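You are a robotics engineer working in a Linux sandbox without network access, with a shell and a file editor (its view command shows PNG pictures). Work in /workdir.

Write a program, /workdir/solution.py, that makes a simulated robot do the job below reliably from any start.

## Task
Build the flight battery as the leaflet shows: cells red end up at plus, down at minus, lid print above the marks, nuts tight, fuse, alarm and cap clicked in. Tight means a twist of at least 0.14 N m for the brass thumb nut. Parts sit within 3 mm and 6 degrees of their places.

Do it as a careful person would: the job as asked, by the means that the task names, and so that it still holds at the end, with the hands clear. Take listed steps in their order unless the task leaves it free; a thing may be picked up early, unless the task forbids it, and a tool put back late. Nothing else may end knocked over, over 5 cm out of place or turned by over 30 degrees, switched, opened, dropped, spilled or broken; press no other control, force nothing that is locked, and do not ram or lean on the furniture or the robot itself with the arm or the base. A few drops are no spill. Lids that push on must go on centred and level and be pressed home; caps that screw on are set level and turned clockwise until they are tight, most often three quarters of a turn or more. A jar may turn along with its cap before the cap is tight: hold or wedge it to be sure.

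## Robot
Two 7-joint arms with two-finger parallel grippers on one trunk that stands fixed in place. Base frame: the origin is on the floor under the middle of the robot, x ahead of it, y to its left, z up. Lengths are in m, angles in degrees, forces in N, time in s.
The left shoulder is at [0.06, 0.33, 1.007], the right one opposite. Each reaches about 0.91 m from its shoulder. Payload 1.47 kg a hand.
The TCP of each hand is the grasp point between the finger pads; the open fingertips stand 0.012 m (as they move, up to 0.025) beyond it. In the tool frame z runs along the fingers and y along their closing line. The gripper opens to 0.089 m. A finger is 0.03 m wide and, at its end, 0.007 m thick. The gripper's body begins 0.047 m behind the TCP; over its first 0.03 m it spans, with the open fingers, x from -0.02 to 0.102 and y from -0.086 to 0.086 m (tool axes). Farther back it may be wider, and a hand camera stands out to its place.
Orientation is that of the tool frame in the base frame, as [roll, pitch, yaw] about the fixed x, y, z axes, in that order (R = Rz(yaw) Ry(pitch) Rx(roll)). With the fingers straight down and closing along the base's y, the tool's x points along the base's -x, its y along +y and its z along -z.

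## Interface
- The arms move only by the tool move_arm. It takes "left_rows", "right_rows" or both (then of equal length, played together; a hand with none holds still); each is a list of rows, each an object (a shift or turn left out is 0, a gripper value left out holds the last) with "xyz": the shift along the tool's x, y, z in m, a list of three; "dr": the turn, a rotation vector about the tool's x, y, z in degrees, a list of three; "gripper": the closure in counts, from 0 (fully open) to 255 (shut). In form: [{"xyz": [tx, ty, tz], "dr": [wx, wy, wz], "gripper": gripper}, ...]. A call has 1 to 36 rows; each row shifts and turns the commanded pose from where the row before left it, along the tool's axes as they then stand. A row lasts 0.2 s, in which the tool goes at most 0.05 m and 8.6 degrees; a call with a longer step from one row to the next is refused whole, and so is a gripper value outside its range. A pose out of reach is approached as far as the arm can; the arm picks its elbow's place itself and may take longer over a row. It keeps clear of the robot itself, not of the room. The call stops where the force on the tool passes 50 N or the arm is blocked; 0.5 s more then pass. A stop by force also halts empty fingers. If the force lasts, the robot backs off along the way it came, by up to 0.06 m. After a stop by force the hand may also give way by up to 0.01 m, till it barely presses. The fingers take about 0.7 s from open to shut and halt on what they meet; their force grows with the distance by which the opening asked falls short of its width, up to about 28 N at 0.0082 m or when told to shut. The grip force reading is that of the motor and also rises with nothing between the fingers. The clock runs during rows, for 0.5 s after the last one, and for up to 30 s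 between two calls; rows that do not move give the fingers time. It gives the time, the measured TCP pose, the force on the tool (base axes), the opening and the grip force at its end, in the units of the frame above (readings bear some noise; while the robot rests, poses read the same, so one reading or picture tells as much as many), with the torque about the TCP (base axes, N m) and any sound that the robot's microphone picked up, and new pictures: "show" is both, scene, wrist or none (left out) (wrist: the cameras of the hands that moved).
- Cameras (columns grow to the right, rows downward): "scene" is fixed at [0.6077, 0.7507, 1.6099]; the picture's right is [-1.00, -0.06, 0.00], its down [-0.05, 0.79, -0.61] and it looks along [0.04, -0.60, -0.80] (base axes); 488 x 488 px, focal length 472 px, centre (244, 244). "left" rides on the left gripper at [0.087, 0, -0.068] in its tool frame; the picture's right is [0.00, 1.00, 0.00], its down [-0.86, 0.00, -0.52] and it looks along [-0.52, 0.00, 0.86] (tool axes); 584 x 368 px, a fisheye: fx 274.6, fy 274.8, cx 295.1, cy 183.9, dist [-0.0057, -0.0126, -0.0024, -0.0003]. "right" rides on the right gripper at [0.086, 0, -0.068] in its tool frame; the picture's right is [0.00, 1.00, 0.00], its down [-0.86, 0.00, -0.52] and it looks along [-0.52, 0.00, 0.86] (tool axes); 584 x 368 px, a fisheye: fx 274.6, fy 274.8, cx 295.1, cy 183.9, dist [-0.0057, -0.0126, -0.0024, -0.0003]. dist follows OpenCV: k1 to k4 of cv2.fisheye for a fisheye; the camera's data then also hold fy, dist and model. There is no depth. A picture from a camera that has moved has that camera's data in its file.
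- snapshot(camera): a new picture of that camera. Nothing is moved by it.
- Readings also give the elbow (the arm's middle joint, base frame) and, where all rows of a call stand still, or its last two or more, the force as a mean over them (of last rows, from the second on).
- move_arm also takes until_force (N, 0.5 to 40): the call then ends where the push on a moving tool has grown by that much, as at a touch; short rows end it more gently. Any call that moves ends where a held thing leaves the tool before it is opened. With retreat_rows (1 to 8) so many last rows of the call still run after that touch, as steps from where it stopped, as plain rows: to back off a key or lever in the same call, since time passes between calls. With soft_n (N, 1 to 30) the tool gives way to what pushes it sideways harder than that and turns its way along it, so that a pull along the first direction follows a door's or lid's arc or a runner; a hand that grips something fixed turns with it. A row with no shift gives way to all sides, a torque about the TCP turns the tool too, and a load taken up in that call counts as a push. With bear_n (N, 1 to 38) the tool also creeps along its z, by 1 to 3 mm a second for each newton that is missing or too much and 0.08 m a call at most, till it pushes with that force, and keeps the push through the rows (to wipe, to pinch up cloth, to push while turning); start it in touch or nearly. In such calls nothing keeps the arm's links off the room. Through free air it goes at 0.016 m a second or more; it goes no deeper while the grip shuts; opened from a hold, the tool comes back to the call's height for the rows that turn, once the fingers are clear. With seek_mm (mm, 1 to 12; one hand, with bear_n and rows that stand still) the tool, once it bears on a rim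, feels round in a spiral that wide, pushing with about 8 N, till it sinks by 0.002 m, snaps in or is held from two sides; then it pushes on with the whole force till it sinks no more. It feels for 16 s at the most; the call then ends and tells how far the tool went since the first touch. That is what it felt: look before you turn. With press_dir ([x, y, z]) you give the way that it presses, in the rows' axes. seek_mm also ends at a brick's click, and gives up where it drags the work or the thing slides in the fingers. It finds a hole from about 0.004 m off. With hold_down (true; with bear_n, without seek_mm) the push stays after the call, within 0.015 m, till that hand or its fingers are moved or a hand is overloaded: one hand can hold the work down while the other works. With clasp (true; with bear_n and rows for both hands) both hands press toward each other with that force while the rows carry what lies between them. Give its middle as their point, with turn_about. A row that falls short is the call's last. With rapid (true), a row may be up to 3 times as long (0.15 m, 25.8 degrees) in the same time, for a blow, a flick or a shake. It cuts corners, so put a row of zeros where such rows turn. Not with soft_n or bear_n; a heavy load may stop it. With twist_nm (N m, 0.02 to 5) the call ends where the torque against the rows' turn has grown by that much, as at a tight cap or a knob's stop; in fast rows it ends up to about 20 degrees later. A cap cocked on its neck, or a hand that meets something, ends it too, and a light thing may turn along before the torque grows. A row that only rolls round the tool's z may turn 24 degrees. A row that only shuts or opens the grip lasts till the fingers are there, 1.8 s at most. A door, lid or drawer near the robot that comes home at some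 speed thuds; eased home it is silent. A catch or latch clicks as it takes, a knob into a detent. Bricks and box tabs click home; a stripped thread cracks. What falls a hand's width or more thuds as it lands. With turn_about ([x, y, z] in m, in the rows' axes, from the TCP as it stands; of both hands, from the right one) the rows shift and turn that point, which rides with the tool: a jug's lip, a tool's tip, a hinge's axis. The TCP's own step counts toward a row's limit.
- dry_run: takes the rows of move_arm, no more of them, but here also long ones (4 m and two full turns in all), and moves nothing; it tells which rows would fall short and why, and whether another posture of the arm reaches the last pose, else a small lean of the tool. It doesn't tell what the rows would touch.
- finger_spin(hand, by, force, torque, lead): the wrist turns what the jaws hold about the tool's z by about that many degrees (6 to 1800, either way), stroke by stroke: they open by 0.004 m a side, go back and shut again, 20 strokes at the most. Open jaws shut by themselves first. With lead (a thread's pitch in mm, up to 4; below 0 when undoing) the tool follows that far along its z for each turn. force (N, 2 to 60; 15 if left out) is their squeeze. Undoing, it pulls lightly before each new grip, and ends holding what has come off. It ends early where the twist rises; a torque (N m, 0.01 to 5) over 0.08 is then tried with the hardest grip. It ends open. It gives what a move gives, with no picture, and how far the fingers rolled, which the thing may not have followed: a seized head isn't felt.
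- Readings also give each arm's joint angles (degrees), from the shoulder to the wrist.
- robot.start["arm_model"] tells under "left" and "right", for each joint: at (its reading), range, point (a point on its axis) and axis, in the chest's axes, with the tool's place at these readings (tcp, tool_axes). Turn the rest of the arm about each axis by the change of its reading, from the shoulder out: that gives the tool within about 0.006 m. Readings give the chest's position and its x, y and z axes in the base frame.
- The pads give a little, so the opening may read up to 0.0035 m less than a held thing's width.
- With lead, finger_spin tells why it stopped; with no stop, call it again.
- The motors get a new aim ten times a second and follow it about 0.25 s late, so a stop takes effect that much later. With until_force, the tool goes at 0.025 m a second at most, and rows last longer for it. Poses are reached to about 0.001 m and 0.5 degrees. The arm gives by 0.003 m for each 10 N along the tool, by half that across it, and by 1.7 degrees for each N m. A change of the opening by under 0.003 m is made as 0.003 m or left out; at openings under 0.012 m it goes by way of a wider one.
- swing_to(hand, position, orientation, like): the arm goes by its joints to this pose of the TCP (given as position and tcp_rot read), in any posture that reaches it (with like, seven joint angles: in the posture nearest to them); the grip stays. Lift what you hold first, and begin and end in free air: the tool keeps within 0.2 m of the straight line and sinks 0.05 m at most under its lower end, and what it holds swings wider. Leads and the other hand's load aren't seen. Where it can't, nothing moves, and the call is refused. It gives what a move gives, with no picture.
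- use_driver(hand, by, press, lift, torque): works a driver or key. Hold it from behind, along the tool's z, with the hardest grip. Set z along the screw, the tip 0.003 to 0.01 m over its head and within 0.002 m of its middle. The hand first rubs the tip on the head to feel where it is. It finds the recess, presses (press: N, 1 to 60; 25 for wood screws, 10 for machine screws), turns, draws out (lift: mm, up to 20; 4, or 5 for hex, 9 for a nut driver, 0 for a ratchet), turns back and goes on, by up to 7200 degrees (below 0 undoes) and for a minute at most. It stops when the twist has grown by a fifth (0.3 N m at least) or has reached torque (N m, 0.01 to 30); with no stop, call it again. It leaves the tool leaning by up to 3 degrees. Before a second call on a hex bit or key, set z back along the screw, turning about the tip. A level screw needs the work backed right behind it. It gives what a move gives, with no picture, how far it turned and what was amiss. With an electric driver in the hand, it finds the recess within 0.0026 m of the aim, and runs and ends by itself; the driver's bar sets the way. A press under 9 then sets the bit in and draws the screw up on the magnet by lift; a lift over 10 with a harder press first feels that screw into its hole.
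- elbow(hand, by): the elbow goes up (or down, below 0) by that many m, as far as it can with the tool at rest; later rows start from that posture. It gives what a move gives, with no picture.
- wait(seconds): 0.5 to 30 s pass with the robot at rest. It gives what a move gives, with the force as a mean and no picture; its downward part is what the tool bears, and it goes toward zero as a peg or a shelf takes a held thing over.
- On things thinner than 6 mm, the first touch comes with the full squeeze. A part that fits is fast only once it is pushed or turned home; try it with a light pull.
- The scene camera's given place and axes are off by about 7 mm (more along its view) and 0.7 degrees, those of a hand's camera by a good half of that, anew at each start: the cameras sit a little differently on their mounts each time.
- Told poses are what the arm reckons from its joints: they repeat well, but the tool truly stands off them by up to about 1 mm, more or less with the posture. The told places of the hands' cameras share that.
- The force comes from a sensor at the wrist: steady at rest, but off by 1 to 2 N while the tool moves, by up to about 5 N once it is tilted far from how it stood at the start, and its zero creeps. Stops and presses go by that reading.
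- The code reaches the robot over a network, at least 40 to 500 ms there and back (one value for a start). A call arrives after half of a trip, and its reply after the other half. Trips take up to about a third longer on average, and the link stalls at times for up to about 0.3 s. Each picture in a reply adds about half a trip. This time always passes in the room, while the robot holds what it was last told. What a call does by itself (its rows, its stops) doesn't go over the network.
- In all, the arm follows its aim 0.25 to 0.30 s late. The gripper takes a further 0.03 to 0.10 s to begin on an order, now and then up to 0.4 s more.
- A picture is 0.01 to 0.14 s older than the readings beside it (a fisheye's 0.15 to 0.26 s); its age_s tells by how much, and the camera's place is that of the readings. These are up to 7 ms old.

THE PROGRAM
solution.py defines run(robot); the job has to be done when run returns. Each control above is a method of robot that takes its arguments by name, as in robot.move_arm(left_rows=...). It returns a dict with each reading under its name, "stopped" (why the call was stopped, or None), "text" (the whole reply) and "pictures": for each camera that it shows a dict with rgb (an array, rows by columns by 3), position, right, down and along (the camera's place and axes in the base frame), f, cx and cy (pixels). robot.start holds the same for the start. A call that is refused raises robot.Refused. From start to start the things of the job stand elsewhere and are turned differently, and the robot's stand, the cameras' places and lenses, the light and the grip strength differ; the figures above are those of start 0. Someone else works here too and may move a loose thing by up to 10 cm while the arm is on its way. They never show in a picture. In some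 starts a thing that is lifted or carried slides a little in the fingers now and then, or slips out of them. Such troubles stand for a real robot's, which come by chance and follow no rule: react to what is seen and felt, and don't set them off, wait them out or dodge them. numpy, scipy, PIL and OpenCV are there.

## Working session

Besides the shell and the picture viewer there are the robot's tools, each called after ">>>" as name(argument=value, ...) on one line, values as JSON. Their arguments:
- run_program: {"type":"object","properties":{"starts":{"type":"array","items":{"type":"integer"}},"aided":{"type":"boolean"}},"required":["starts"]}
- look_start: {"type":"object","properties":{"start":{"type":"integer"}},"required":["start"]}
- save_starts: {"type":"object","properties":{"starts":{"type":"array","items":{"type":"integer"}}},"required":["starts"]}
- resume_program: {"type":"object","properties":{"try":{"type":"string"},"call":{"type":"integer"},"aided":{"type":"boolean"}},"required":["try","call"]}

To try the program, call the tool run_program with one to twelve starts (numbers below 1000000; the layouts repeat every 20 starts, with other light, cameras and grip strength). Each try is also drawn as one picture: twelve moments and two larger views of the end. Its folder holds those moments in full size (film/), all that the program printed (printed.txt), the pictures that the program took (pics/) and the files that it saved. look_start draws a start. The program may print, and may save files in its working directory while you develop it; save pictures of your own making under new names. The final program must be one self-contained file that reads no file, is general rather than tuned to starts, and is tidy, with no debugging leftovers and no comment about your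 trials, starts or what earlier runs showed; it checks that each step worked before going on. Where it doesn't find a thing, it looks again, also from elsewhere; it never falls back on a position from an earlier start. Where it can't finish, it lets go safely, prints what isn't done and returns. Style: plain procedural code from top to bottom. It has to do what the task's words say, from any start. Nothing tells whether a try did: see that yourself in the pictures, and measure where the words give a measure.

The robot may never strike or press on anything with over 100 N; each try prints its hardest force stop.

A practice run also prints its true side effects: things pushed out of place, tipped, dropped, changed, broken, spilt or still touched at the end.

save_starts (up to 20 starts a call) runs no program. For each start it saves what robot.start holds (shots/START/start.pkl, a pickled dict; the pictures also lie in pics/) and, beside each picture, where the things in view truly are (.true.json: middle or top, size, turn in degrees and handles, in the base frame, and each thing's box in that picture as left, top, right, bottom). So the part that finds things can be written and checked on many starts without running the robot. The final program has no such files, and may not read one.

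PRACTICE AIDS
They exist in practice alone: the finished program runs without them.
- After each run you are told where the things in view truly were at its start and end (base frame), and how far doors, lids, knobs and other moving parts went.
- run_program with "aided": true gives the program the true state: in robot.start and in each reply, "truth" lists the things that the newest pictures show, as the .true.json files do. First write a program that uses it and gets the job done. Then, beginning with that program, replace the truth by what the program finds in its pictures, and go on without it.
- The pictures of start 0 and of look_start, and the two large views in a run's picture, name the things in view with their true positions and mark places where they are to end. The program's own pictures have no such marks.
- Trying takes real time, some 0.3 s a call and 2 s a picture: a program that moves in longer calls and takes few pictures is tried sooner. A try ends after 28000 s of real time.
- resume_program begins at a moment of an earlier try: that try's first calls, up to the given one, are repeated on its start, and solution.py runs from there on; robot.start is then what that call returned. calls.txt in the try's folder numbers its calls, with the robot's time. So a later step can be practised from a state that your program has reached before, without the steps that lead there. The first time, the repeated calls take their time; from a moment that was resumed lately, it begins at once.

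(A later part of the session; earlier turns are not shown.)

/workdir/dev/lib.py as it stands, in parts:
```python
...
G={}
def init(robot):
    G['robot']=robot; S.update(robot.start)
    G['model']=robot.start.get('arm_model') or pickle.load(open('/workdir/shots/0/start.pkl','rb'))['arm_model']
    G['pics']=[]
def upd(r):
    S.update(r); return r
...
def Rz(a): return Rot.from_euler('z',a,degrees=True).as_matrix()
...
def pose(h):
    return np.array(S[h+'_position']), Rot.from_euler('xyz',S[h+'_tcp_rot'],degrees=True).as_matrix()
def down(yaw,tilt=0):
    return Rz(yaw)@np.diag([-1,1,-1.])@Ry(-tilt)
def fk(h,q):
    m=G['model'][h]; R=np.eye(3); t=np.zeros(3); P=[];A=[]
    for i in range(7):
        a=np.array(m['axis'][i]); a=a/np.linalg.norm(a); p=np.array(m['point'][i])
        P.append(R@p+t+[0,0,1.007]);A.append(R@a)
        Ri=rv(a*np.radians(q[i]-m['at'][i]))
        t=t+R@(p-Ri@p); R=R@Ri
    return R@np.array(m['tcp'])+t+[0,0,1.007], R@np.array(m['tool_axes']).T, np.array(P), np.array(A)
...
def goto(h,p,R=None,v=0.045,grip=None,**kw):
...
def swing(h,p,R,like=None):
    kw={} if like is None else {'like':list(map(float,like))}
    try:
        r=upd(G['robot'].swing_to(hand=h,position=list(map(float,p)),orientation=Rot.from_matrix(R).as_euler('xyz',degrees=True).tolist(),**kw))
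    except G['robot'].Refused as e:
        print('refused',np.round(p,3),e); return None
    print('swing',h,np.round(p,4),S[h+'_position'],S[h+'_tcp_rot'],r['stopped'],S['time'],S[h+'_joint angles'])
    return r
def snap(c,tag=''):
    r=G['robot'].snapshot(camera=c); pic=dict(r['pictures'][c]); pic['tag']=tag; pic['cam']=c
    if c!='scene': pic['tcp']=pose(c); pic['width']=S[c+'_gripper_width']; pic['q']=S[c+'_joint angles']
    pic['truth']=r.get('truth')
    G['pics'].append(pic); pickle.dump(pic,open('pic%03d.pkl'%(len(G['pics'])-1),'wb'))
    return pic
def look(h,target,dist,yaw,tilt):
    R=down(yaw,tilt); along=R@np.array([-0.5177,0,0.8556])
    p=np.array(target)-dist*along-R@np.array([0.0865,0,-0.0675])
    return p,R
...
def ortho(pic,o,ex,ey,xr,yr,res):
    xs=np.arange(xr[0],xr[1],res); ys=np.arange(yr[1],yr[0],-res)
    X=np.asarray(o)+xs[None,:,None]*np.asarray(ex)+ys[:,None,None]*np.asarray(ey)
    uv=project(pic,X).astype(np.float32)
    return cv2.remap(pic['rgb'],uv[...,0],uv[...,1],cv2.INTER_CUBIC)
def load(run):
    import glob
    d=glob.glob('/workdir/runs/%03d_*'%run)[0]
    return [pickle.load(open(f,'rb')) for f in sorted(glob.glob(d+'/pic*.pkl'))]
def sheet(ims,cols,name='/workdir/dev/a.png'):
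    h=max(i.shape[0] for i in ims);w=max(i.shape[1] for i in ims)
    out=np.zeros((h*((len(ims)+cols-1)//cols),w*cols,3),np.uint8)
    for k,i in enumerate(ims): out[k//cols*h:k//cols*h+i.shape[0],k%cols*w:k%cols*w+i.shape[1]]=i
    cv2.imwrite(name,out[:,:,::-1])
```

View /workdir/dev/a.png

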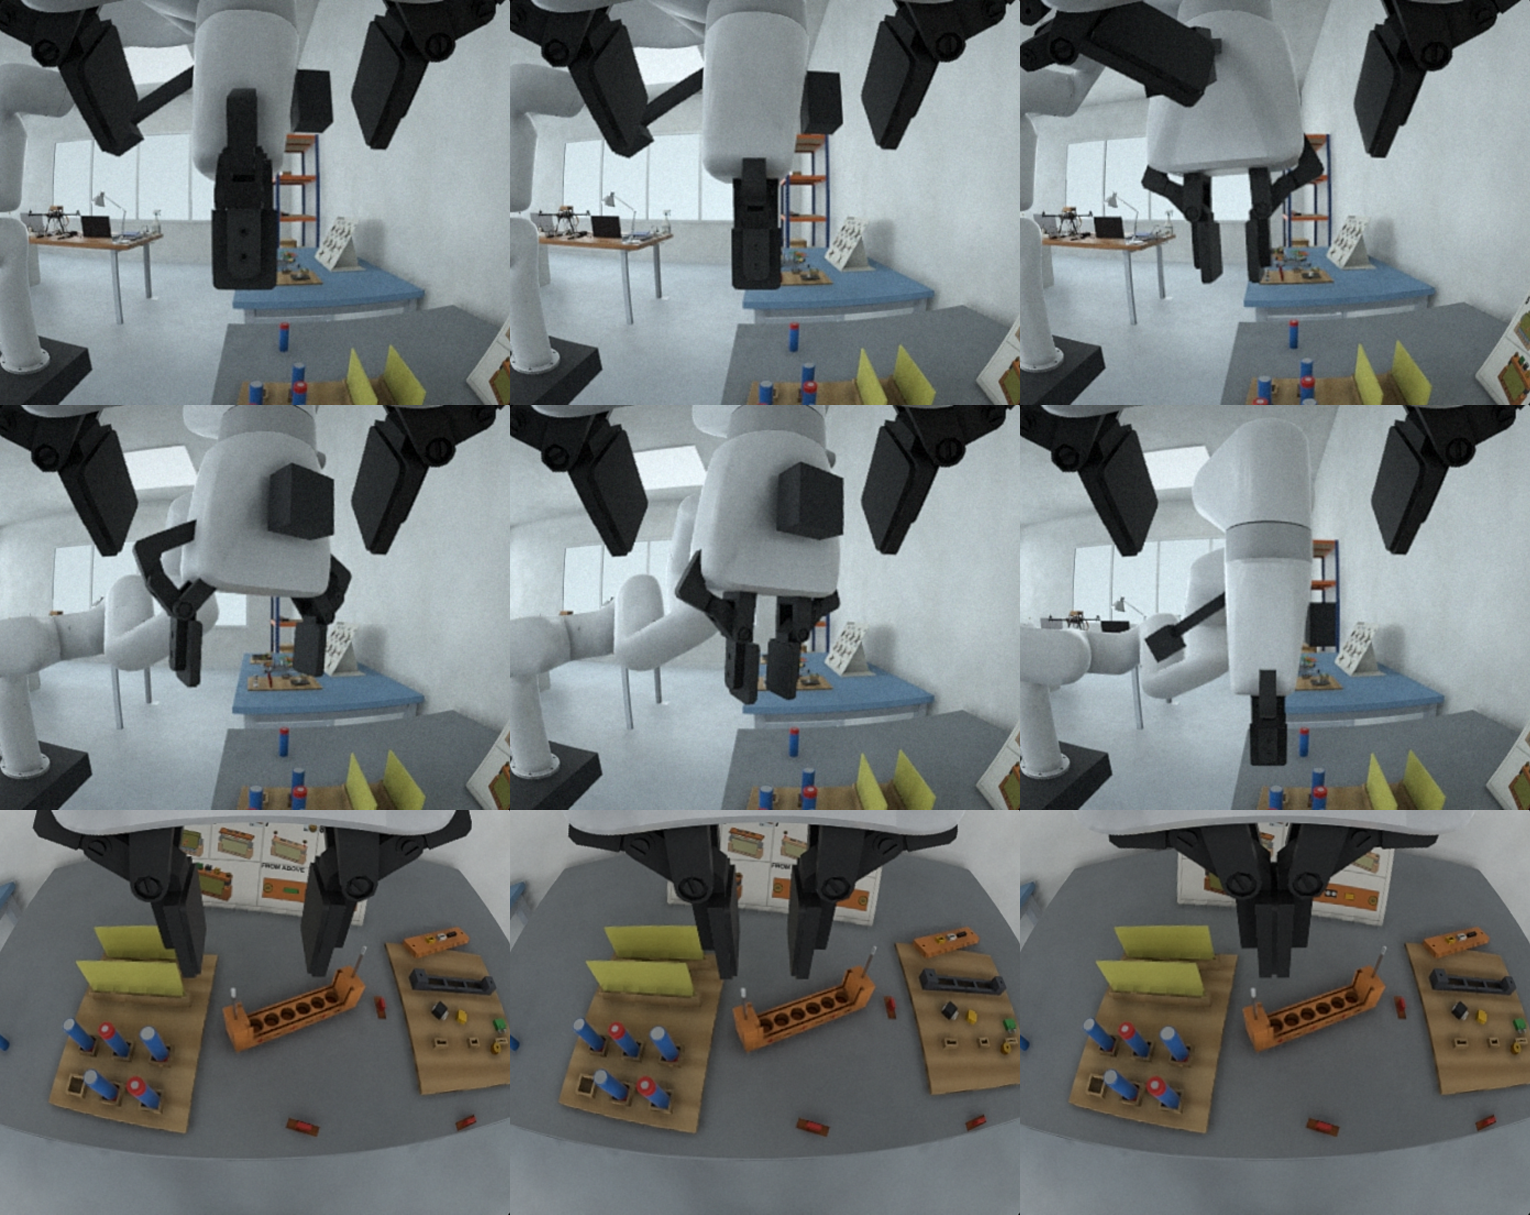

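```bash
cd /workdir/dev; cat >> lib.py <<'E'
def gridded(pic,o,ex,ey,xr,yr,res,step=0.01,gain=1.0):
    im=ortho(pic,o,ex,ey,xr,yr,res); im=np.clip(255*(im/255.)**(1/gain),0,255).astype(np.uint8).copy()
    for x in np.arange(np.ceil(xr[0]/step-1e-6),xr[1]/step)*step:
        u=int(round((x-xr[0])/res)); im[::4,u:u+1]=(0,255,255); cv2.putText(im,'%d'%round(x*1000),(u-8,10),0,0.33,(255,0,0),1)
    for y in np.arange(np.ceil(yr[0]/step-1e-6),yr[1]/step)*step:
        v=int(round((yr[1]-y)/res)); im[v:v+1,::4]=(0,255,255); cv2.putText(im,'%d'%round(y*1000),(0,v+3),0,0.33,(255,0,0),1)
    return im
E
python3 -c "
from lib import *
import glob
P=[pickle.load(open(f,'rb')) for f in sorted(glob.glob('/workdir/runs/005_start20/pic*.pkl'))]
E=lambda r:Rot.from_euler('xyz',r,degrees=True).as_matrix()
R=E([180,-0.1,-179.7]);o=np.array([0.5497,0.1394,0.9693])
a=gridded(P[12],o,R[:,0],-R[:,2],(-0.08,0.12),(-0.04,0.2),0.0004,gain=1.8)
R=E([-176.9,-1.2,-95.1]);o=np.array([0.5411,0.0721,1.0536])
b=gridded(P[7],o+R[:,0]*0.01,R[:,1],-R[:,2],(-0.1,0.1),(-0.04,0.12),0.0004,gain=1.8)
c=gridded(P[8],o+R[:,0]*0.01,R[:,1],-R[:,2],(-0.1,0.1),(-0.04,0.12),0.0004,gain=1.8)
sheet([a,b,c],3)
"
```

```text
(no output)
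```

View /workdir/dev/a.png

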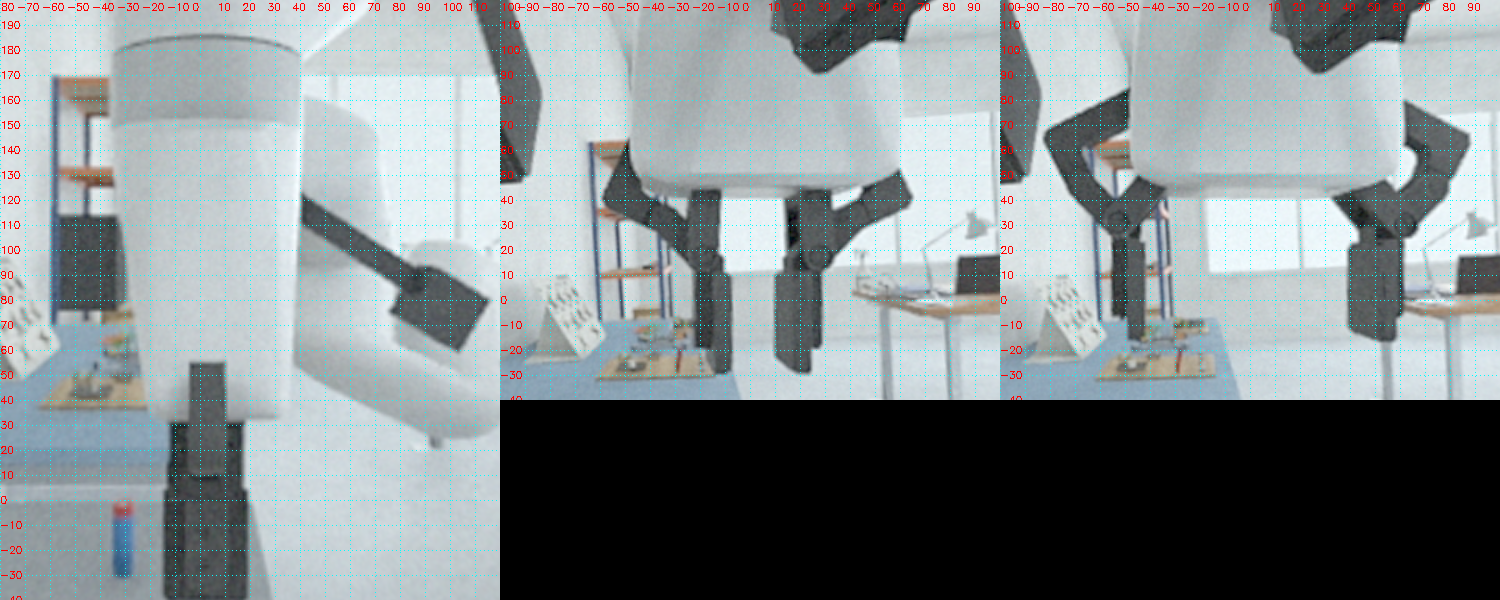

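```bash
cd /workdir; df -h . | tail -1
cat > dev/kin.py <<'E'
from lib import *
def turn(axis,angle):
    x,y,z=axis; c,s=np.cos(angle),np.sin(angle); t=1-c
    return np.array([[c+x*x*t,x*y*t-z*s,x*z*t+y*s],[x*y*t+z*s,c+y*y*t,y*z*t-x*s],[x*z*t-y*s,y*z*t+x*s,c+z*z*t]])
def ik2(h,p,R):
    m=G['model'][h]; sh=np.array(m['point'][0])+[0,0,1.007]
    w=p-0.247*R[:,2]-sh; az=np.degrees(np.arctan2(w[1],w[0]))*m['axis'][0][2]
    rg=np.array(m['range'])+[6,-6]; best=None
    q0=np.array([az,15,0,85,0,70,0.]); R0=fk(h,q0)[1]; D=R0.T@R
    j7=-np.degrees(np.arctan2(D[1,0]-D[0,1],D[0,0]+D[1,1]))
    for s in ([j7] if abs(j7)<130 else [j7,j7-360*np.sign(j7)]):
        q=q0.copy(); q[6]=np.clip(s,-160,160)
        for k in range(40):
            p1,R1,P,A=fk(h,q)
            e=np.r_[p-p1,0.2*Rot.from_matrix(R@R1.T).as_rotvec()]
            J=np.vstack([np.cross(A,p1-P).T,0.2*A.T])
            Ji=J.T@np.linalg.inv(J@J.T+1e-4*np.eye(6))
            pull=np.zeros(7); pull[2]=-0.5*q[2]; pull[6]=2*(np.clip(q[6],-150,150)-q[6])
            dq=np.degrees(Ji@e)+(pull-Ji@(J@pull))*(k<25)
            if np.abs(dq).max()<0.05: break
            q=np.clip(q+dq*min(1,25/np.abs(dq).max()),rg[:,0],rg[:,1])
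        c=abs(q[2])+abs(q[6])*0.3
        if np.linalg.norm(e)<1e-3 and (best is None or c<best[0]): best=(c,q)
    return None if best is None else best[1]
def travel(h,p,R):
    q=ik2(h,np.array(p,float),R)
    if q is None: print('no ik',np.round(p,3)); return None
    r=swing(h,p,R,q)
    if r: print('    want',np.round(q))
    return r
E
cat > solution.py <<'E'
import sys; sys.path.insert(0,'/workdir/dev')
from kin import *
import io,contextlib
def grip(h,c): upd(G['robot'].move_arm(**{h+'_rows':[{'gripper':c}]}))
def see(h,tg,d,yaw,tilt,tag,safe=0.0):
    p,R=look(h,tg,d,yaw,tilt)
    if ik2(h,p,R) is None: print('skip',tag,yaw,tilt); return
    p0,R0=pose(h)
    if p0[2]<0.92: goto(h,p0+[-0.02,0,0.07])
    if travel(h,p+[-0.02,0,0.07],R) is None: return
    goto(h,p,R); upd(G['robot'].wait(seconds=0.5)); snap(h,tag)
def run(robot):
    init(robot)
    f=open('log.txt','w')
    with contextlib.redirect_stdout(f):
        travel('right',[0.35,-0.45,1.05],down(90))
        travel('left',[0.5,0.3,1.05],down(-90))
        for c in (128,200,255,0): grip('left',c); snap('left','finger')
        b=[0.683,0.018,0.77]
        for y,t in [(22,0),(22,30),(-30,0),(-70,0),(-110,0),(-158,0),(110,0),(70,0),(-68,25),(-40,30),(160,0)]:
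            see('left',b,0.21,y,t,'base')
        for y,t in [(0,10),(-60,0),(60,0),(180,-15),(-100,0),(100,20)]:
            see('left',[0.6,0.26,0.78],0.17,y,t,'cells')
        for y,t in [(-10,20),(-90,0),(90,0)]:
            see('left',[0.74,0.25,0.79],0.19,y,t,'panel')
        travel('left',[0.35,0.45,1.05],down(-90))
        travel('right',[0.5,-0.3,1.05],down(90))
        for c in (128,200,255,0): grip('right',c); snap('right','finger')
        for y,t in [(22,0),(60,0),(110,0),(160,0),(-68,0),(60,30)]:
            see('right',b,0.21,y,t,'base')
        for tag,tg in (('cap',[0.665,-0.285,0.752]),('fuse',[0.645,-0.36,0.752])):
            for y,t in [(20,0),(20,-25),(90,0),(180,0),(-90,0),(-40,20),(135,-20)]:
                see('right',tg,0.135,y,t,tag)
        for y,t in [(20,0),(20,-15),(90,0),(180,0),(-90,0)]:
            see('right',[0.74,-0.294,0.76],0.16,y,t,'grid')
        for y,t in [(20,20),(-20,20),(20,45)]:
            see('right',[0.854,-0.308,0.76],0.15,y,t,'lid')
        for y,t in [(180,-25),(150,-25)]:
            see('right',[0.82,-0.308,0.76],0.17,y,t,'lid')
        for y,t in [(30,0),(100,0),(180,0),(-90,0)]:
            see('right',[0.495,-0.24,0.748],0.13,y,t,'link')
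        for y,t in [(30,0),(90,0),(180,0),(-90,0)]:
            see('right',[0.546,-0.423,0.75],0.13,y,t,'nut')
    f.close()
E
```

```text
/dev/vda        252G  1.5G   80G   2% /
```

>>> run_program(starts=[20])

```text
start 20: the program ran to its end; ended at 344 s after 247 calls; force stops 0; side effects: none; picture: runs/006_start20/film.png
truly, at the start (base frame, m): pack base middle [0.683, 0.018, 0.8], turned -68.0 degrees; blue cell middle [0.625, 0.528, 0.775], turned 42.0 degrees; blue cell middle [0.558, 0.271, 0.783], turned -96.0 degrees; blue cell middle [0.623, 0.264, 0.783], turned -96.0 degrees; blue cell middle [0.629, 0.324, 0.783], turned -96.0 degrees; blue cell middle [0.552, 0.211, 0.783], turned -96.0 degrees; blue cell middle [0.617, 0.205, 0.783], turned -96.0 degrees; side panel middle [0.713, 0.255, 0.793], turned -96.0 degrees; side panel middle [0.783, 0.249, 0.793], turned -96.0 degrees; cell grid middle [0.74, -0.294, 0.76], turned -92.0 degrees; copper link middle [0.699, -0.125, 0.748], turned -2.0 degrees; copper link middle [0.52, 0.017, 0.748], turned 70.0 degrees; copper link middle [0.495, -0.24, 0.748], turned 99.0 degrees; pack lid middle [0.854, -0.308, 0.756], turned 111.0 degrees; brass thumb nut middle [0.605, -0.338, 0.755], turned -132.0 degrees; brass thumb nut middle [0.546, -0.423, 0.75], turned -2.0 degrees
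truly, at the end (base frame, m): pack base middle [0.682, 0.017, 0.8], turned -68.0 degrees; blue cell middle [0.625, 0.528, 0.775], turned 42.0 degrees; blue cell middle [0.558, 0.271, 0.783], turned -96.0 degrees; blue cell middle [0.623, 0.264, 0.783], turned -96.0 degrees; blue cell middle [0.629, 0.324, 0.783], turned -96.0 degrees; blue cell middle [0.552, 0.211, 0.783], turned -96.0 degrees; blue cell middle [0.617, 0.205, 0.783], turned -96.0 degrees; side panel middle [0.713, 0.255, 0.793], turned -96.0 degrees; side panel middle [0.783, 0.249, 0.793], turned -96.0 degrees; cell grid middle [0.74, -0.294, 0.76], turned -92.0 degrees; copper link middle [0.699, -0.125, 0.748], turned -2.0 degrees; copper link middle [0.52, 0.017, 0.748], turned 70.0 degrees; copper link middle [0.495, -0.24, 0.748], turned 99.0 degrees; pack lid middle [0.854, -0.308, 0.756], turned 111.0 degrees; brass thumb nut middle [0.605, -0.338, 0.755], turned -132.0 degrees; brass thumb nut middle [0.546, -0.423, 0.75], turned -2.0 degrees
```

```bash
cd /workdir/runs/006_start20; stat -c '%y %n' solution.py log.txt | cut -c12-22,36-; grep -E "skip|refused|no ik|reach" log.txt | cut -c1-250; grep -A1 swing log.txt | grep -v '^--' | sed -e 's/.*None//' | paste - - | head -24 | cut -c1-130; ls pic*.pkl | wc -l; grep -n -m3 -A3 "" log.txt | cut -c1-160; sed -n 8,14p log.txt | cut -c1-160
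```

```text
18:49:59.42 solution.py
18:52:02.83 log.txt
skip base 160 0
no ik [0.565 0.26  0.927]
no ik [ 0.5  -0.3   1.05]
skip base 110 0
skip base 160 0
skip base -68 0
skip cap 20 -25
skip cap 90 0
skip fuse -90 0
skip grid 20 -15
skip grid 90 0
skip link 100 0
skip nut -90 0
 2.1 [-23.2, -32.5, 0.6, 133.0, 0.2, 79.5, 67.2]	    want [-23. -32.   0. 133.   0.  80.  67.]
 7.8 [8.5, -7.4, -4.3, 111.4, -0.4, 76.0, 94.1]	    want [  4.  -7.  -0. 111.   0.  76.  94.]
 18.5 [27.8, 43.0, 2.0, 57.5, -1.5, 79.6, -128.6]	    want [  29.   43.    0.   58.   -0.   79. -129.]
 23.6 [39.0, 24.1, 0.7, 98.1, -36.2, 48.5, -96.1]	    want [ 40.  24.  -0.  98. -36.  49. -96.]
 33.3 [42.8, 42.8, -27.2, 61.7, 18.5, 79.2, 168.5]	    want [ 42.  43. -25.  62.  17.  79. 169.]
 38.3 [26.6, 42.0, -1.0, 59.2, 0.6, 78.7, 135.5]	    want [ 26.  42.   0.  59.  -0.  79. 136.]
 43.6 [25.2, 47.7, 0.5, 49.6, -0.3, 82.9, 95.6]	    want [25. 47.  0. 50. -0. 82. 95.]
 48.8 [23.8, 57.1, 6.6, 33.2, -5.4, 89.8, 49.5]	    want [26. 58.  0. 32. -0. 90. 48.]
 55.0 [28.1, 60.7, 2.4, 26.6, -2.3, 92.8, -40.7]	    want [ 29.  61.   0.  27.  -0.  93. -41.]
 60.4 [29.4, 50.0, -0.4, 45.6, 0.2, 84.5, -81.0]	    want [ 29.  50.   0.  46.  -0.  84. -81.]
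 68.7 [18.4, 21.7, 0.1, 100.6, 27.2, 44.2, 113.1]	    want [ 18.  22.   0. 100.  27.  44. 113.]
 73.8 [26.3, 13.0, -1.0, 119.1, 22.6, 20.1, 146.2]	    want [ 25.  13.   0. 119.  22.  20. 147.]
 80.0 [8.7, 12.4, -1.1, 108.2, 0.3, 59.5, 127.4]	    want [  8.  12.  -0. 108.   0.  59. 128.]
 89.7 [6.1, 12.4, 1.8, 108.2, -0.5, 59.5, -111.8]	    want [   8.   12.   -0.  108.    0.   59. -112.]
 96.2 [11.7, 0.3, -3.2, 128.7, -3.7, 36.0, 11.4]	    want [  9.   0.  -0. 129.  -4.  36.  11.]
 101.9 [8.6, 12.4, -1.2, 108.1, 0.3, 59.4, 87.4]	    want [  8.  12.  -0. 108.   0.  59.  88.]
 109.2 [17.8, 21.2, 0.0, 96.6, -18.5, 72.6, -54.9]	    want [ 18.  21.  -0.  96. -18.  73. -55.]
 118.0 [28.4, 18.5, -24.2, 105.6, 13.7, 38.1, 167.5]	    want [ 28.  18. -24. 106.  14.  38. 167.]
 123.8 [6.4, 42.1, -1.1, 58.6, 0.9, 79.1, 95.7]	    want [ 6. 43.  0. 58. -0. 80. 96.]
 131.6 [7.5, 43.4, 0.8, 56.4, -0.5, 80.2, -81.8]	    want [  8.  43.   0.  56.  -0.  80. -82.]
 137.7 [-23.8, -32.7, 1.0, 133.1, 0.4, 79.4, 67.1]	    want [-22. -32.  -0. 133.   0.  80.  68.]
 149.2 [20.0, 47.9, 21.1, 51.5, -15.7, 82.9, -165.6]	    want [  21.   47.   19.   52.  -14.   83. -166.]
 159.6 [30.5, 47.6, -3.3, 49.7, 2.6, 82.8, 148.0]	    want [ 29.  47.  -0.  50.   0.  83. 149.]
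 165.1 [22.9, 19.5, 0.1, 107.3, 33.2, 33.2, 118.0]	    want [ 23.  19.   0. 107.  33.  33. 118.]
54
1:swing right [ 0.35 -0.45  1.05] [0.35, -0.45, 1.0499] [180.0, -0.1, -90.0] None 2.1 [-23.2, -32.5, 0.6, 133.0, 0.2, 79.5, 67.2]
2:    want [-23. -32.   0. 133.   0.  80.  67.]
3:swing left [0.5  0.3  1.05] [0.5004, 0.2999, 1.0499] [-180.0, 0.1, 89.9] None 7.8 [8.5, -7.4, -4.3, 111.4, -0.4, 76.0, 94.1]
4-    want [  4.  -7.  -0. 111.   0.  76.  94.]
5-swing left [0.6424 0.0097 0.9522] [0.6422, 0.0095, 0.9519] [179.8, 0.0, -158.1] None 18.5 [27.8, 43.0, 2.0, 57.5, -1.5, 79.6, -128.6]
6-    want [  29.   43.    0.   58.   -0.   79. -129.]
left [0.6429 0.0097 0.9525] [0.6421, 0.0093, 0.9527] [-179.6, -0.1, -158.1] F [0.2, 0.2, -0.5] w 0.0888 None 21.9 []
swing left [ 0.5932 -0.0102  0.926 ] [0.5931, -0.0096, 0.9258] [-179.9, 29.9, -158.0] None 23.6 [39.0, 24.1, 0.7, 98.1, -36.2, 48.5, -96.1]
    want [ 40.  24.  -0.  98. -36.  49. -96.]
left [ 0.6132 -0.0102  0.856 ] [0.6129, -0.0102, 0.8559] [179.7, 30.0, -158.3] F [0.1, -0.2, -0.3] w 0.0888 None 24.8 []
left [ 0.593  -0.0106  0.9266] [0.5929, -0.0105, 0.9262] [179.9, 30.0, -158.2] F [0.1, -0.4, -0.2] w 0.0888 None 27.2 []
swing left [0.6438 0.0291 0.9522] [0.6436, 0.0292, 0.953] [-179.9, 0.2, 149.9] None 33.3 [42.8, 42.8, -27.2, 61.7, 18.5, 79.2, 168.5]
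    want [ 42.  43. -25.  62.  17.  79. 169.]
```

```bash
cd /workdir/dev; python3 -c "
from lib import *
P=load(6)
print([(i,p['cam'][0],p['tag']) for i,p in enumerate(P)])
R=Rz(-68);o=np.array([0.683,0.018,0.74])
a=gridded(P[4],o+[0,0,0.02],R[:,0],R[:,1],(-0.115,0.115),(-0.03,0.035),0.00025,gain=1.3)
b=gridded(P[4],o+[0,0,0.05],R[:,0],R[:,1],(-0.115,0.115),(-0.03,0.035),0.00025,gain=1.3)
c=gridded(P[5],o-R[:,1]*0.021,R[:,0],R[:,2],(-0.115,0.115),(-0.005,0.06),0.00025,gain=1.3)
d=gridded(P[5],o,R[:,0],R[:,2],(-0.115,0.115),(0.045,0.13),0.00025,gain=1.3)
sheet([np.vstack([a,b,c,d])],1)
"
```

```text
[(0, 'l', 'finger'), (1, 'l', 'finger'), (2, 'l', 'finger'), (3, 'l', 'finger'), (4, 'l', 'base'), (5, 'l', 'base'), (6, 'l', 'base'), (7, 'l', 'base'), (8, 'l', 'base'), (9, 'l', 'base'), (10, 'l', 'base'), (11, 'l', 'base'), (12, 'l', 'base'), (13, 'l', 'base'), (14, 'l', 'cells'), (15, 'l', 'cells'), (16, 'l', 'cells'), (17, 'l', 'cells'), (18, 'l', 'cells'), (19, 'l', 'panel'), (20, 'l', 'panel'), (21, 'l', 'panel'), (22, 'r', 'finger'), (23, 'r', 'finger'), (24, 'r', 'finger'), (25, 'r', 'finger'), (26, 'r', 'base'), (27, 'r', 'base'), (28, 'r', 'base'), (29, 'r', 'cap'), (30, 'r', 'cap'), (31, 'r', 'cap'), (32, 'r', 'cap'), (33, 'r', 'cap'), (34, 'r', 'fuse'), (35, 'r', 'fuse'), (36, 'r', 'fuse'), (37, 'r', 'fuse'), (38, 'r', 'fuse'), (39, 'r', 'fuse'), (40, 'r', 'grid'), (41, 'r', 'grid'), (42, 'r', 'grid'), (43, 'r', 'lid'), (44, 'r', 'lid'), (45, 'r', 'lid'), (46, 'r', 'lid'), (47, 'r', 'lid'), (48, 'r', 'link'), (49, 'r', 'link'), (50, 'r', 'link'), (51, 'r', 'nut'), (52, 'r', 'nut'), (53, 'r', 'nut')]
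```

View /workdir/dev/a.png

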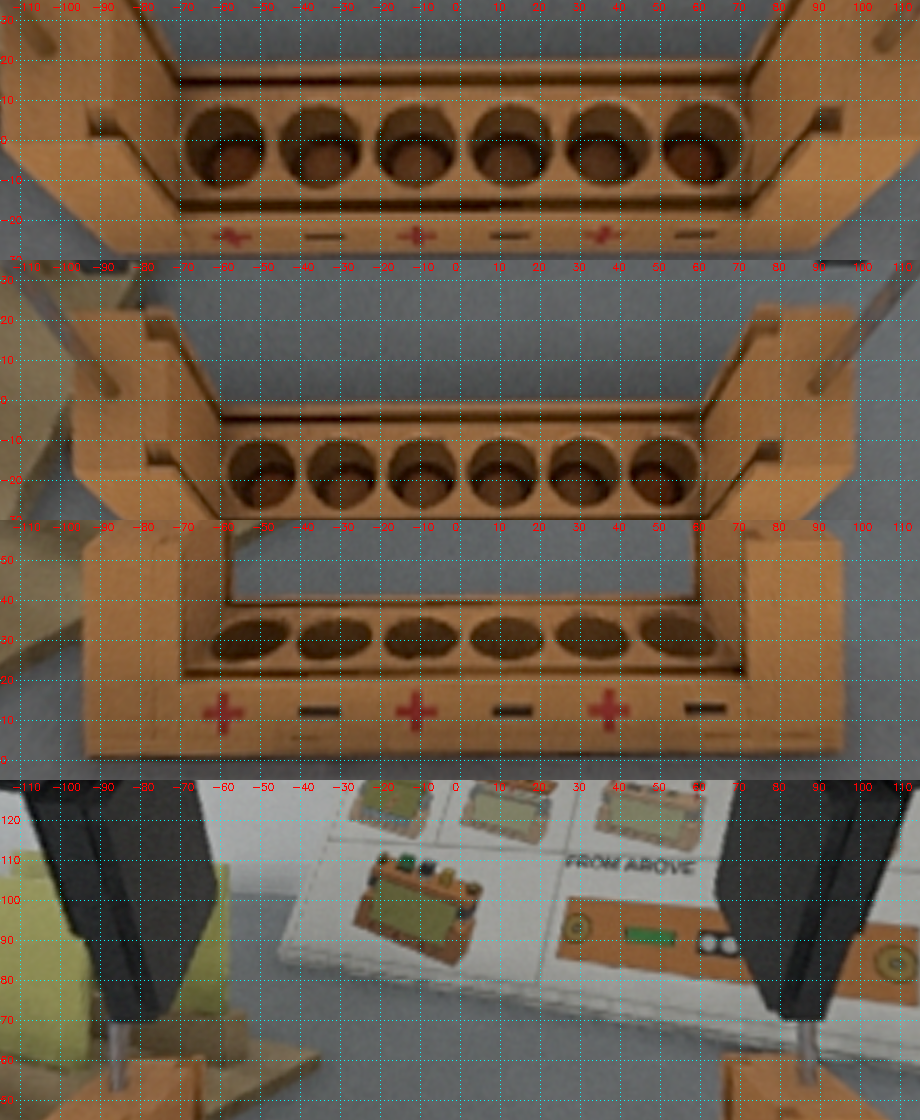

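```bash
mkdir -p /workdir/dev/src; cd /workdir/dev/src; cat > a_geometry.py <<'E'
"""Builds the flight battery: finds each part with the hand cameras and fits it."""
import cv2
import numpy as np
from scipy import ndimage
from scipy.spatial import cKDTree
from scipy.spatial.transform import Rotation

MM = 0.001
TABLE = 0.740
X, Y, Z = np.eye(3)


# ---------------------------------------------------------------- geometry

def unit(v):
    return v / (np.linalg.norm(v, axis=-1, keepdims=True) + 1e-12)


def turn(axis, degrees):
    return cv2.Rodrigues(unit(np.array(axis, float)) * np.radians(degrees))[0]


def turn_vector(rotation):
    return Rotation.from_matrix(rotation).as_rotvec()


def angle_between(a, b):
    return np.degrees(np.arccos(np.clip(np.dot(unit(a), unit(b)), -1, 1)))


def frame(position=(0, 0, 0), rotation=np.eye(3)):
    pose = np.eye(4)
    pose[:3, :3], pose[:3, 3] = rotation, position
    return pose


def inverse(pose):
    return frame(-pose[:3, :3].T @ pose[:3, 3], pose[:3, :3].T)


def carry(pose, points):
    return points @ pose[:3, :3].T + pose[:3, 3]


def shifted(pose, shift):
    return frame(pose[:3, 3] + shift, pose[:3, :3])


def nudged(pose, twist):
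    """The pose shifted by twist[:3] and turned about its origin by twist[3:]."""
    return frame(pose[:3, 3] + twist[:3], cv2.Rodrigues(np.array(twist[3:], float))[0] @ pose[:3, :3])


def twist_between(start, end):
    return np.r_[end[:3, 3] - start[:3, 3], turn_vector(end[:3, :3] @ start[:3, :3].T)]


def box(colour, x, y, z):
    """A block given by its ranges in mm; one number stands for a range about zero."""
    spans = np.array([(-s, s) if np.isscalar(s) else sorted(s) for s in (x, y, z)], float) * MM
    return {"colour": colour, "round": False, "mid": spans.mean(1), "half": np.ptp(spans, axis=1) / 2}


def rod(colour, x, radius, z):
    """An upright cylinder on the x axis, in mm."""
    return {**box(colour, (x - radius, x + radius), radius, z), "round": True}


def distance_to(block, points):
    """Signed distance from points to a block's surface."""
    q = np.abs(points - block["mid"]) - block["half"]
    a, b, c = q[..., 0], q[..., 1], q[..., 2]
    if block["round"]:
        a = np.hypot(a + block["half"][0], b + block["half"][1]) - block["half"][0]
        b = np.minimum(a, 0)
    outside = np.sqrt(np.maximum(a, 0) ** 2 + np.maximum(b, 0) ** 2 + np.maximum(c, 0) ** 2)
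    return outside + np.minimum(np.maximum(np.maximum(a, b), c), 0)


def block_at(blocks, points):
    """Index of the block that fills each point, or -1; a hole cuts the blocks before it."""
    found = np.full(points.shape[:-1], -1)
    for index, block in enumerate(blocks):
        found[distance_to(block, points) < 0] = -1 if block["colour"] == "hole" else index
    return found


def hidden(blocks, points, eye, grow=-0.15 * MM):
    """Which points the blocks hide from the eye."""
    ray = eye - points + 1e-9
    result = np.zeros(ray.shape[:-1], bool)
    for block in blocks:
        if block["colour"] == "hole":
            continue
        start, half = points - block["mid"], block["half"] + grow
        one, other = (-half - start) / ray, (half - start) / ray
        enter, leave = np.minimum(one, other), np.maximum(one, other)
        if block["round"]:
            a = ray[..., 0] ** 2 + ray[..., 1] ** 2
            b = (start[..., 0] * ray[..., 0] + start[..., 1] * ray[..., 1]) / a
            root = np.sqrt(np.maximum(b * b - (start[..., 0] ** 2 + start[..., 1] ** 2 - half[0] ** 2) / a, 0))
            enter, leave = np.maximum(enter[..., 2], -b - root), np.minimum(leave[..., 2], -b + root)
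        else:
            enter = np.maximum(np.maximum(enter[..., 0], enter[..., 1]), enter[..., 2])
            leave = np.minimum(np.minimum(leave[..., 0], leave[..., 1]), leave[..., 2])
        result |= np.maximum(enter, 0) < np.minimum(leave, 1)
    return result


def steps_across(half, spacing):
    count = max(1, round(2 * half / spacing))
    return (np.arange(count) + 0.5) / count * 2 - 1


def rim_samples(block, spacing):
    """Rows of (place in block units, normal of one face, normal of the other) along a block's edges."""
    rows = []
    if block["round"]:
        for a in np.pi * steps_across(max(np.pi * block["half"][0], 4 * spacing), spacing):
            out = np.array([np.cos(a), np.sin(a), 0])
            rows += [(out + end, out, end) for end in (Z, -Z)]
        return rows
    for k, (along, one, other) in enumerate(((X, Y, Z), (Y, Z, X), (Z, X, Y))):
        for t in steps_across(block["half"][k], spacing):
            rows += [(t * along + a + b, a, b) for a in (one, -one) for b in (other, -other)]
    return rows


def edge_samples(blocks, spacing):
    """Points and tangents of the outer edges and colour borders of a body."""
    colours = np.array([block["colour"] for block in blocks] + ["hole"])
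    points, tangents, owners = [], [], []
    for index, block in enumerate(blocks):
        place, one, other = np.array(rim_samples(block, spacing)).transpose(1, 0, 2)
        at = block["mid"] + place * block["half"]
        around = np.array([block_at(blocks, at + 0.2 * MM * (a * one + b * other))
                           for a in (-1, 1) for b in (-1, 1)])
        filled = (around >= 0).sum(0)
        mixed = ((around >= 0) & (colours[around] != block["colour"])).any(0)
        if block["colour"] == "hole":
            keep = filled == 1
        else:
            keep = (around[0] == index) & ((filled == 1) | (mixed & (filled < 4)))
        points.append(at[keep])
        tangents.append(np.cross(one, other)[keep])
        owners.append(np.full(keep.sum(), index))
    return np.concatenate(points), np.concatenate(tangents), np.concatenate(owners)


def outline_samples(shape, eye):
    """The edge samples of a body, with the flanks of its cylinders as the eye sees them."""
    points, tangents, owners = ([part] for part in shape["edges"])
    for index, block in enumerate(shape["blocks"]):
        if block["round"] and block["colour"] != "hole":
            towards = (eye - block["mid"]) * [1, 1, 0]
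            cosine = block["half"][0] / (np.linalg.norm(towards) + 1e-9)
            if cosine >= 1:
                continue
            heights = steps_across(block["half"][2], shape["spacing"])[:, None] * block["half"][2] * Z
            for side in (-1, 1):
                out = cosine * unit(towards) + side * np.sqrt(1 - cosine ** 2) * np.cross(Z, unit(towards))
                points.append(block["mid"] + out * block["half"][0] + heights)
                tangents.append(np.tile(Z, (len(heights), 1)))
                owners.append(np.full(len(heights), index))
    return np.concatenate(points), np.concatenate(tangents), np.concatenate(owners)
E
cd ..; cat > fitdims.py <<'E'
import sys; sys.path.insert(0,'/workdir/dev/src')
from a_geometry import *
import lib, pickle
np.set_printoptions(precision=2,suppress=True,linewidth=170)
def mkview(p):
    cam=frame(p['position'],Rotation.from_matrix(np.array([p['right'],p['down'],p['along']]).T).as_matrix())
    return dict(p,told=cam,img=cv2.GaussianBlur(p['rgb'].astype(np.float32),(0,0),0.6),tool=frame(p['tcp'][0],p['tcp'][1]),hand=p['cam'])
def proj(v,C):
    x,y,z=C[...,0],C[...,1],C[...,2]; r=np.hypot(x,y)+1e-12; th=np.arctan2(r,z); k=v['dist']; t2=th*th
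    d=th*(1+t2*(k[0]+t2*(k[1]+t2*(k[2]+t2*k[3]))))/r
    return np.stack([v['cx']+v['f']*x*d,v['cy']+v['fy']*y*d],-1)
def tipz(w): return 12+np.sqrt(55**2-(w/2-8.9)**2)-42.04
def hand_blocks(w):
    w=w*1000;t=tipz(w);b=[box('black',(-22,30),54,(-150,-47))]
    for s in(-1,1): b+=[box('black',15,(s*w/2,s*(w/2+7)),(t-38,t)),box('black',12,(s*w/2,s*(w/2+14)),(t-60,t-9)),box('black',10,(s*w/2,s*(w/2+52)),(t-80,t-45))]
    return b
def search(v,uv,n,R):
    s=np.arange(-R-0.5,R+0.51,0.5); q=(uv[:,None]+n[:,None]*s[None,:,None]).astype(np.float32)
    t=np.stack([-n[:,1],n[:,0]],-1).astype(np.float32)[:,None]
    pr=sum(cv2.remap(v['img'],q[...,0]+a*t[...,0],q[...,1]+a*t[...,1],cv2.INTER_CUBIC) for a in(-1,0,1))/3
    g=np.linalg.norm(pr[:,2:]-pr[:,:-2],axis=2); s=s[1:-1]
    pk=(g[:,1:-1]>=g[:,:-2])&(g[:,1:-1]>=g[:,2:])
    sc=np.sqrt(g[:,1:-1])*pk*np.exp(-0.5*(s[1:-1]/(0.6*R))**2); i=sc.argmax(1)+1; k=np.arange(len(i))
    a,b,c=g[k,i-1],g[k,i],g[k,i+1]; off=s[i]+0.25*(a-c)/np.minimum(a-2*b+c,-1e-6)
    return off,np.where(sc.max(1)>0,b,0)
def fit(bodies,views,th,free,cal,fitcal=True,sched=(8,6,4,3,2.5,2.5,2,2,2),noise=0.3*MM,spacing=1.5*MM,planar=False,skip=0):
    """bodies: list of dict(f=builder(th), pose, views=[idx] , tool=bool)"""
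    nb=len(bodies);hs=['left','right'];N=6*nb+12+6*len(views)+len(free);o2=6*nb+12;o3=o2+6*len(views)
    for v in views: v.setdefault('own',np.zeros(6))
    th0=dict(th)
    for it,R in enumerate(sched):
        H=np.zeros((N,N));gv=np.zeros(N);res=[]
        for bi,b in enumerate(bodies):
            b['dbg']={}
            for vi in b['views']:
                v=views[vi]; build=(lambda t:b['f'](t,v['width'])) if b.get('tool') else b['f']
                bl=build(th); sh={'blocks':bl,'spacing':spacing,'edges':edge_samples(bl,spacing)}
                own=np.zeros(6) if b.get('tool') else v['own']
                cam=v['told']@nudged(np.eye(4),cal[v['hand']]+own); pose=v['tool'] if b.get('tool') else b['pose']
                if not b.get('tool'): v['camT']=cam
                T=inverse(cam)@pose; eye=inverse(T)[:3,3]
                P,Tn,ow=outline_samples(sh,eye); ok=~hidden(bl,P,eye)
                if not b.get('tool'):
                    M=inverse(v['tool'])@pose; ok&=~hidden(hand_blocks(v['width']),carry(M,P),carry(M,eye),2*MM)
                    for ob in bodies:
                        if ob is not b and not ob.get('tool'):
                            M=inverse(ob['pose'])@pose; ok&=~hidden(ob['f'](th),carry(M,P),carry(M,eye))
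                if 'mask' in b: ok&=b['mask'](P,ow)
                C=carry(T,P);uv=proj(v,C); ok&=(uv[:,0]>10)&(uv[:,0]<574)&(uv[:,1]>10)&(uv[:,1]<358)&(np.hypot(uv[:,0]-v['cx'],uv[:,1]-v['cy'])<280)
                P,Tn,ow,C,uv=P[ok],Tn[ok],ow[ok],C[ok],uv[ok]
                if len(P)<3: continue
                D=np.stack([(proj(v,C+1e-5*e)-uv)/1e-5 for e in np.eye(3)],-1)
                t=unit(np.einsum('nij,nj->ni',D,Tn@T[:3,:3].T)); n=np.stack([-t[:,1],t[:,0]],-1)
                off,g=search(v,uv,n,R); d=np.einsum('ni,nij->nj',n,D)
                w=np.clip((g-3)/15,0,1)/(1+(off/(0.25*R))**2)/0.5**2*0.2
                J=np.zeros((len(P),N)); dw=d@cam[:3,:3].T
                if not b.get('tool'):
                    J[:,6*bi:6*bi+6]=np.c_[dw,np.cross(P@pose[:3,:3].T,dw)]
                    J[:,o2+6*vi:o2+6*vi+6]=-np.c_[d,np.cross(C,d)]
                if fitcal: k=6*nb+6*hs.index(v['hand']); J[:,k:k+6]=-np.c_[d,np.cross(C,d)]
                if it>=skip:
                    mid=np.array([x['mid'] for x in bl]);half=np.array([x['half'] for x in bl]);u=(P-mid[ow])/half[ow]
                    for k,f in enumerate(free):
                        b2=build({**th,f:th[f]+0.01});m2=np.array([x['mid'] for x in b2]);h2=np.array([x['half'] for x in b2])
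                        J[:,o3+k]=(((m2[ow]+u*h2[ow]-P)/0.01)@T[:3,:3].T*d).sum(1)
                H+=J.T@(J*w[:,None]);gv+=J.T@(w*off);res.append(off[g>8]);b['dbg'][vi]=(uv,n,off,g)
        pr=np.r_[np.tile([0.02]*3+[0.3]*3,nb),np.tile([0.004]*3+[0.007]*3,2),np.tile([noise]*3+[noise*3]*3,len(views)),[2.]*len(free)]
        x=np.r_[np.zeros(6*nb),cal['left']*fitcal,cal['right']*fitcal,np.concatenate([v['own'] for v in views]),[th[f]-th0[f] for f in free]]
        for bi,b in enumerate(bodies):
            if b.get('z') is not None:
                pr[6*bi+2]=0.0005;x[6*bi+2]=b['pose'][2,3]-b['z']
        H+=np.diag(1/pr**2);gv-=x/pr**2;dx=np.linalg.solve(H,gv)
        for bi,b in enumerate(bodies):
            if not b.get('tool'): b['pose']=nudged(b['pose'],dx[6*bi:6*bi+6])
        for k,h in enumerate(hs): cal[h]=cal[h]+dx[6*nb+6*k:6*nb+6*k+6]
        for vi,v in enumerate(views): v['own']=v['own']+dx[o2+6*vi:o2+6*vi+6]
        for k,f in enumerate(free): th[f]+=dx[o3+k]
    r=np.concatenate(res);sd=np.sqrt(np.diag(np.linalg.inv(H)))
    print('med|r|',np.median(abs(r)).round(3),'n',len(r))
    print(' '.join('%s=%.2f(%.2f)'%(f,th[f],sd[o3+k]) for k,f in enumerate(free)))
    for b in bodies:
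        if not b.get('tool'): print(b['pose'][:3,3]*1000,Rotation.from_matrix(b['pose'][:3,:3]).as_euler('xyz',degrees=True))
    if fitcal: print({h:np.r_[cal[h][:3]*1000,np.degrees(cal[h][3:])] for h in hs})
def overlay(bodies,views,vi,s=4,pad=10,gam=1.3):
    A=[b['dbg'][vi] for b in bodies if vi in b['dbg']];uv,n,off,g=[np.concatenate(x) for x in zip(*A)]
    lo=np.maximum(uv.min(0).astype(int)-pad,0);hi=uv.max(0).astype(int)+pad
    im=cv2.resize((255*(views[vi]['rgb'][lo[1]:hi[1],lo[0]:hi[0]]/255.)**(1/gam)).astype(np.uint8),None,fx=s,fy=s,interpolation=cv2.INTER_CUBIC)
    for p in uv:
        q=((p-lo+0.5)*s-0.5).round().astype(int)
        im[q[1]:q[1]+2,q[0]:q[0]+2]=(0,255,255)
    return im[::-1,::-1]
E
cat > d1.py <<'E'
from fitdims import *
V=[mkview(p) for p in lib.load(6)]
def base(t):
    b=[box('orange',t['L'],t['W'],(0,t['fl']))]
    for s in(-1,1): b+=[box('orange',(s*t['ti'],s*t['L']),t['W'],(t['fl'],t['th'])),rod('steel',s*t['sx'],t['sr'],(t['th'],t['sh']))]
    for s in(-1,1): b+=[box('hole',t['gx'],(s*t['g0'],s*t['g1']),(10,70))]
    return b+[rod('hole',(i-2.5)*t['p'],t['r'],(3,t['fl']+1)) for i in range(6)]
th=dict(L=99,W=21,fl=21,ti=74,th=54,sx=89,sr=2.2,sh=120,gx=80,g0=14.5,g1=18,p=24.5,r=10.8)
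cal={'left':np.zeros(6),'right':np.zeros(6)}
B=[dict(f=base,pose=frame([0.6825,0.0175,0.74],turn(Z,-68)),views=list(range(6,14))+[4,26,27,28],z=0.74)]
fit(B,V,th,[],cal,sched=(10,8,6,5,4))
fit(B,V,th,list(th),cal,sched=(4,3,3,2.5,2.5,2,2,2))
for i in B[0]['views']: print(i,V[i]['own'][:3]*1000,np.degrees(V[i]['own'][3:]))
pickle.dump(cal,open('cal6.pkl','wb'))
lib.sheet([overlay(B,V,i,3) for i in (4,12)],2)
E
python3 d1.py
```

```text
med|r| 0.451 n 8383

[683.18  18.67 740.52] [  0.04   0.05 -68.37]
{'left': array([ 1.8 ,  1.36, -8.27,  0.14, -0.13,  0.59]), 'right': array([-0.67, -1.93,  3.08, -1.18, -0.1 , -0.81])}
med|r| 0.259 n 7738
L=99.03(0.74) W=20.99(0.16) fl=18.26(0.18) ti=74.25(0.55) th=54.27(0.42) sx=89.10(0.66) sr=2.33(0.03) sh=118.04(0.88) gx=80.00(2.00) g0=14.50(2.00) g1=18.00(2.00) p=24.50(2.00) r=10.80(2.00)
[683.32  18.66 740.35] [  0.08  -0.04 -68.36]
{'left': array([ 2.08,  0.54, -7.87, -0.02, -0.18,  0.57]), 'right': array([-1.53, -1.08,  2.81, -0.94,  0.12, -0.8 ])}
6 [-0.39  0.11  0.18] [-0.01 -0.04 -0.  ]
7 [-0.1   0.17  0.19] [-0.04  0.01  0.  ]
8 [0.12 0.11 0.03] [-0.02  0.01  0.02]
9 [-0.06  0.1   0.04] [-0.   -0.01 -0.02]
10 [-0.06 -0.03  0.03] [-0.    0.01  0.  ]
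11 [-0.13  0.03 -0.09] [ 0.   -0.01  0.01]
12 [0.18 0.05 0.19] [-0.    0.    0.03]
13 [ 0.62 -0.45 -0.6 ] [ 0.04  0.05 -0.02]
4 [-0.16 -0.1  -0.01] [ 0.02 -0.02 -0.02]
26 [ 0.09 -0.37 -0.22] [0.03 0.02 0.02]
27 [0.24 0.14 0.04] [ 0.01  0.04 -0.07]
28 [-0.34  0.22  0.2 ] [-0.06 -0.06  0.04]
```

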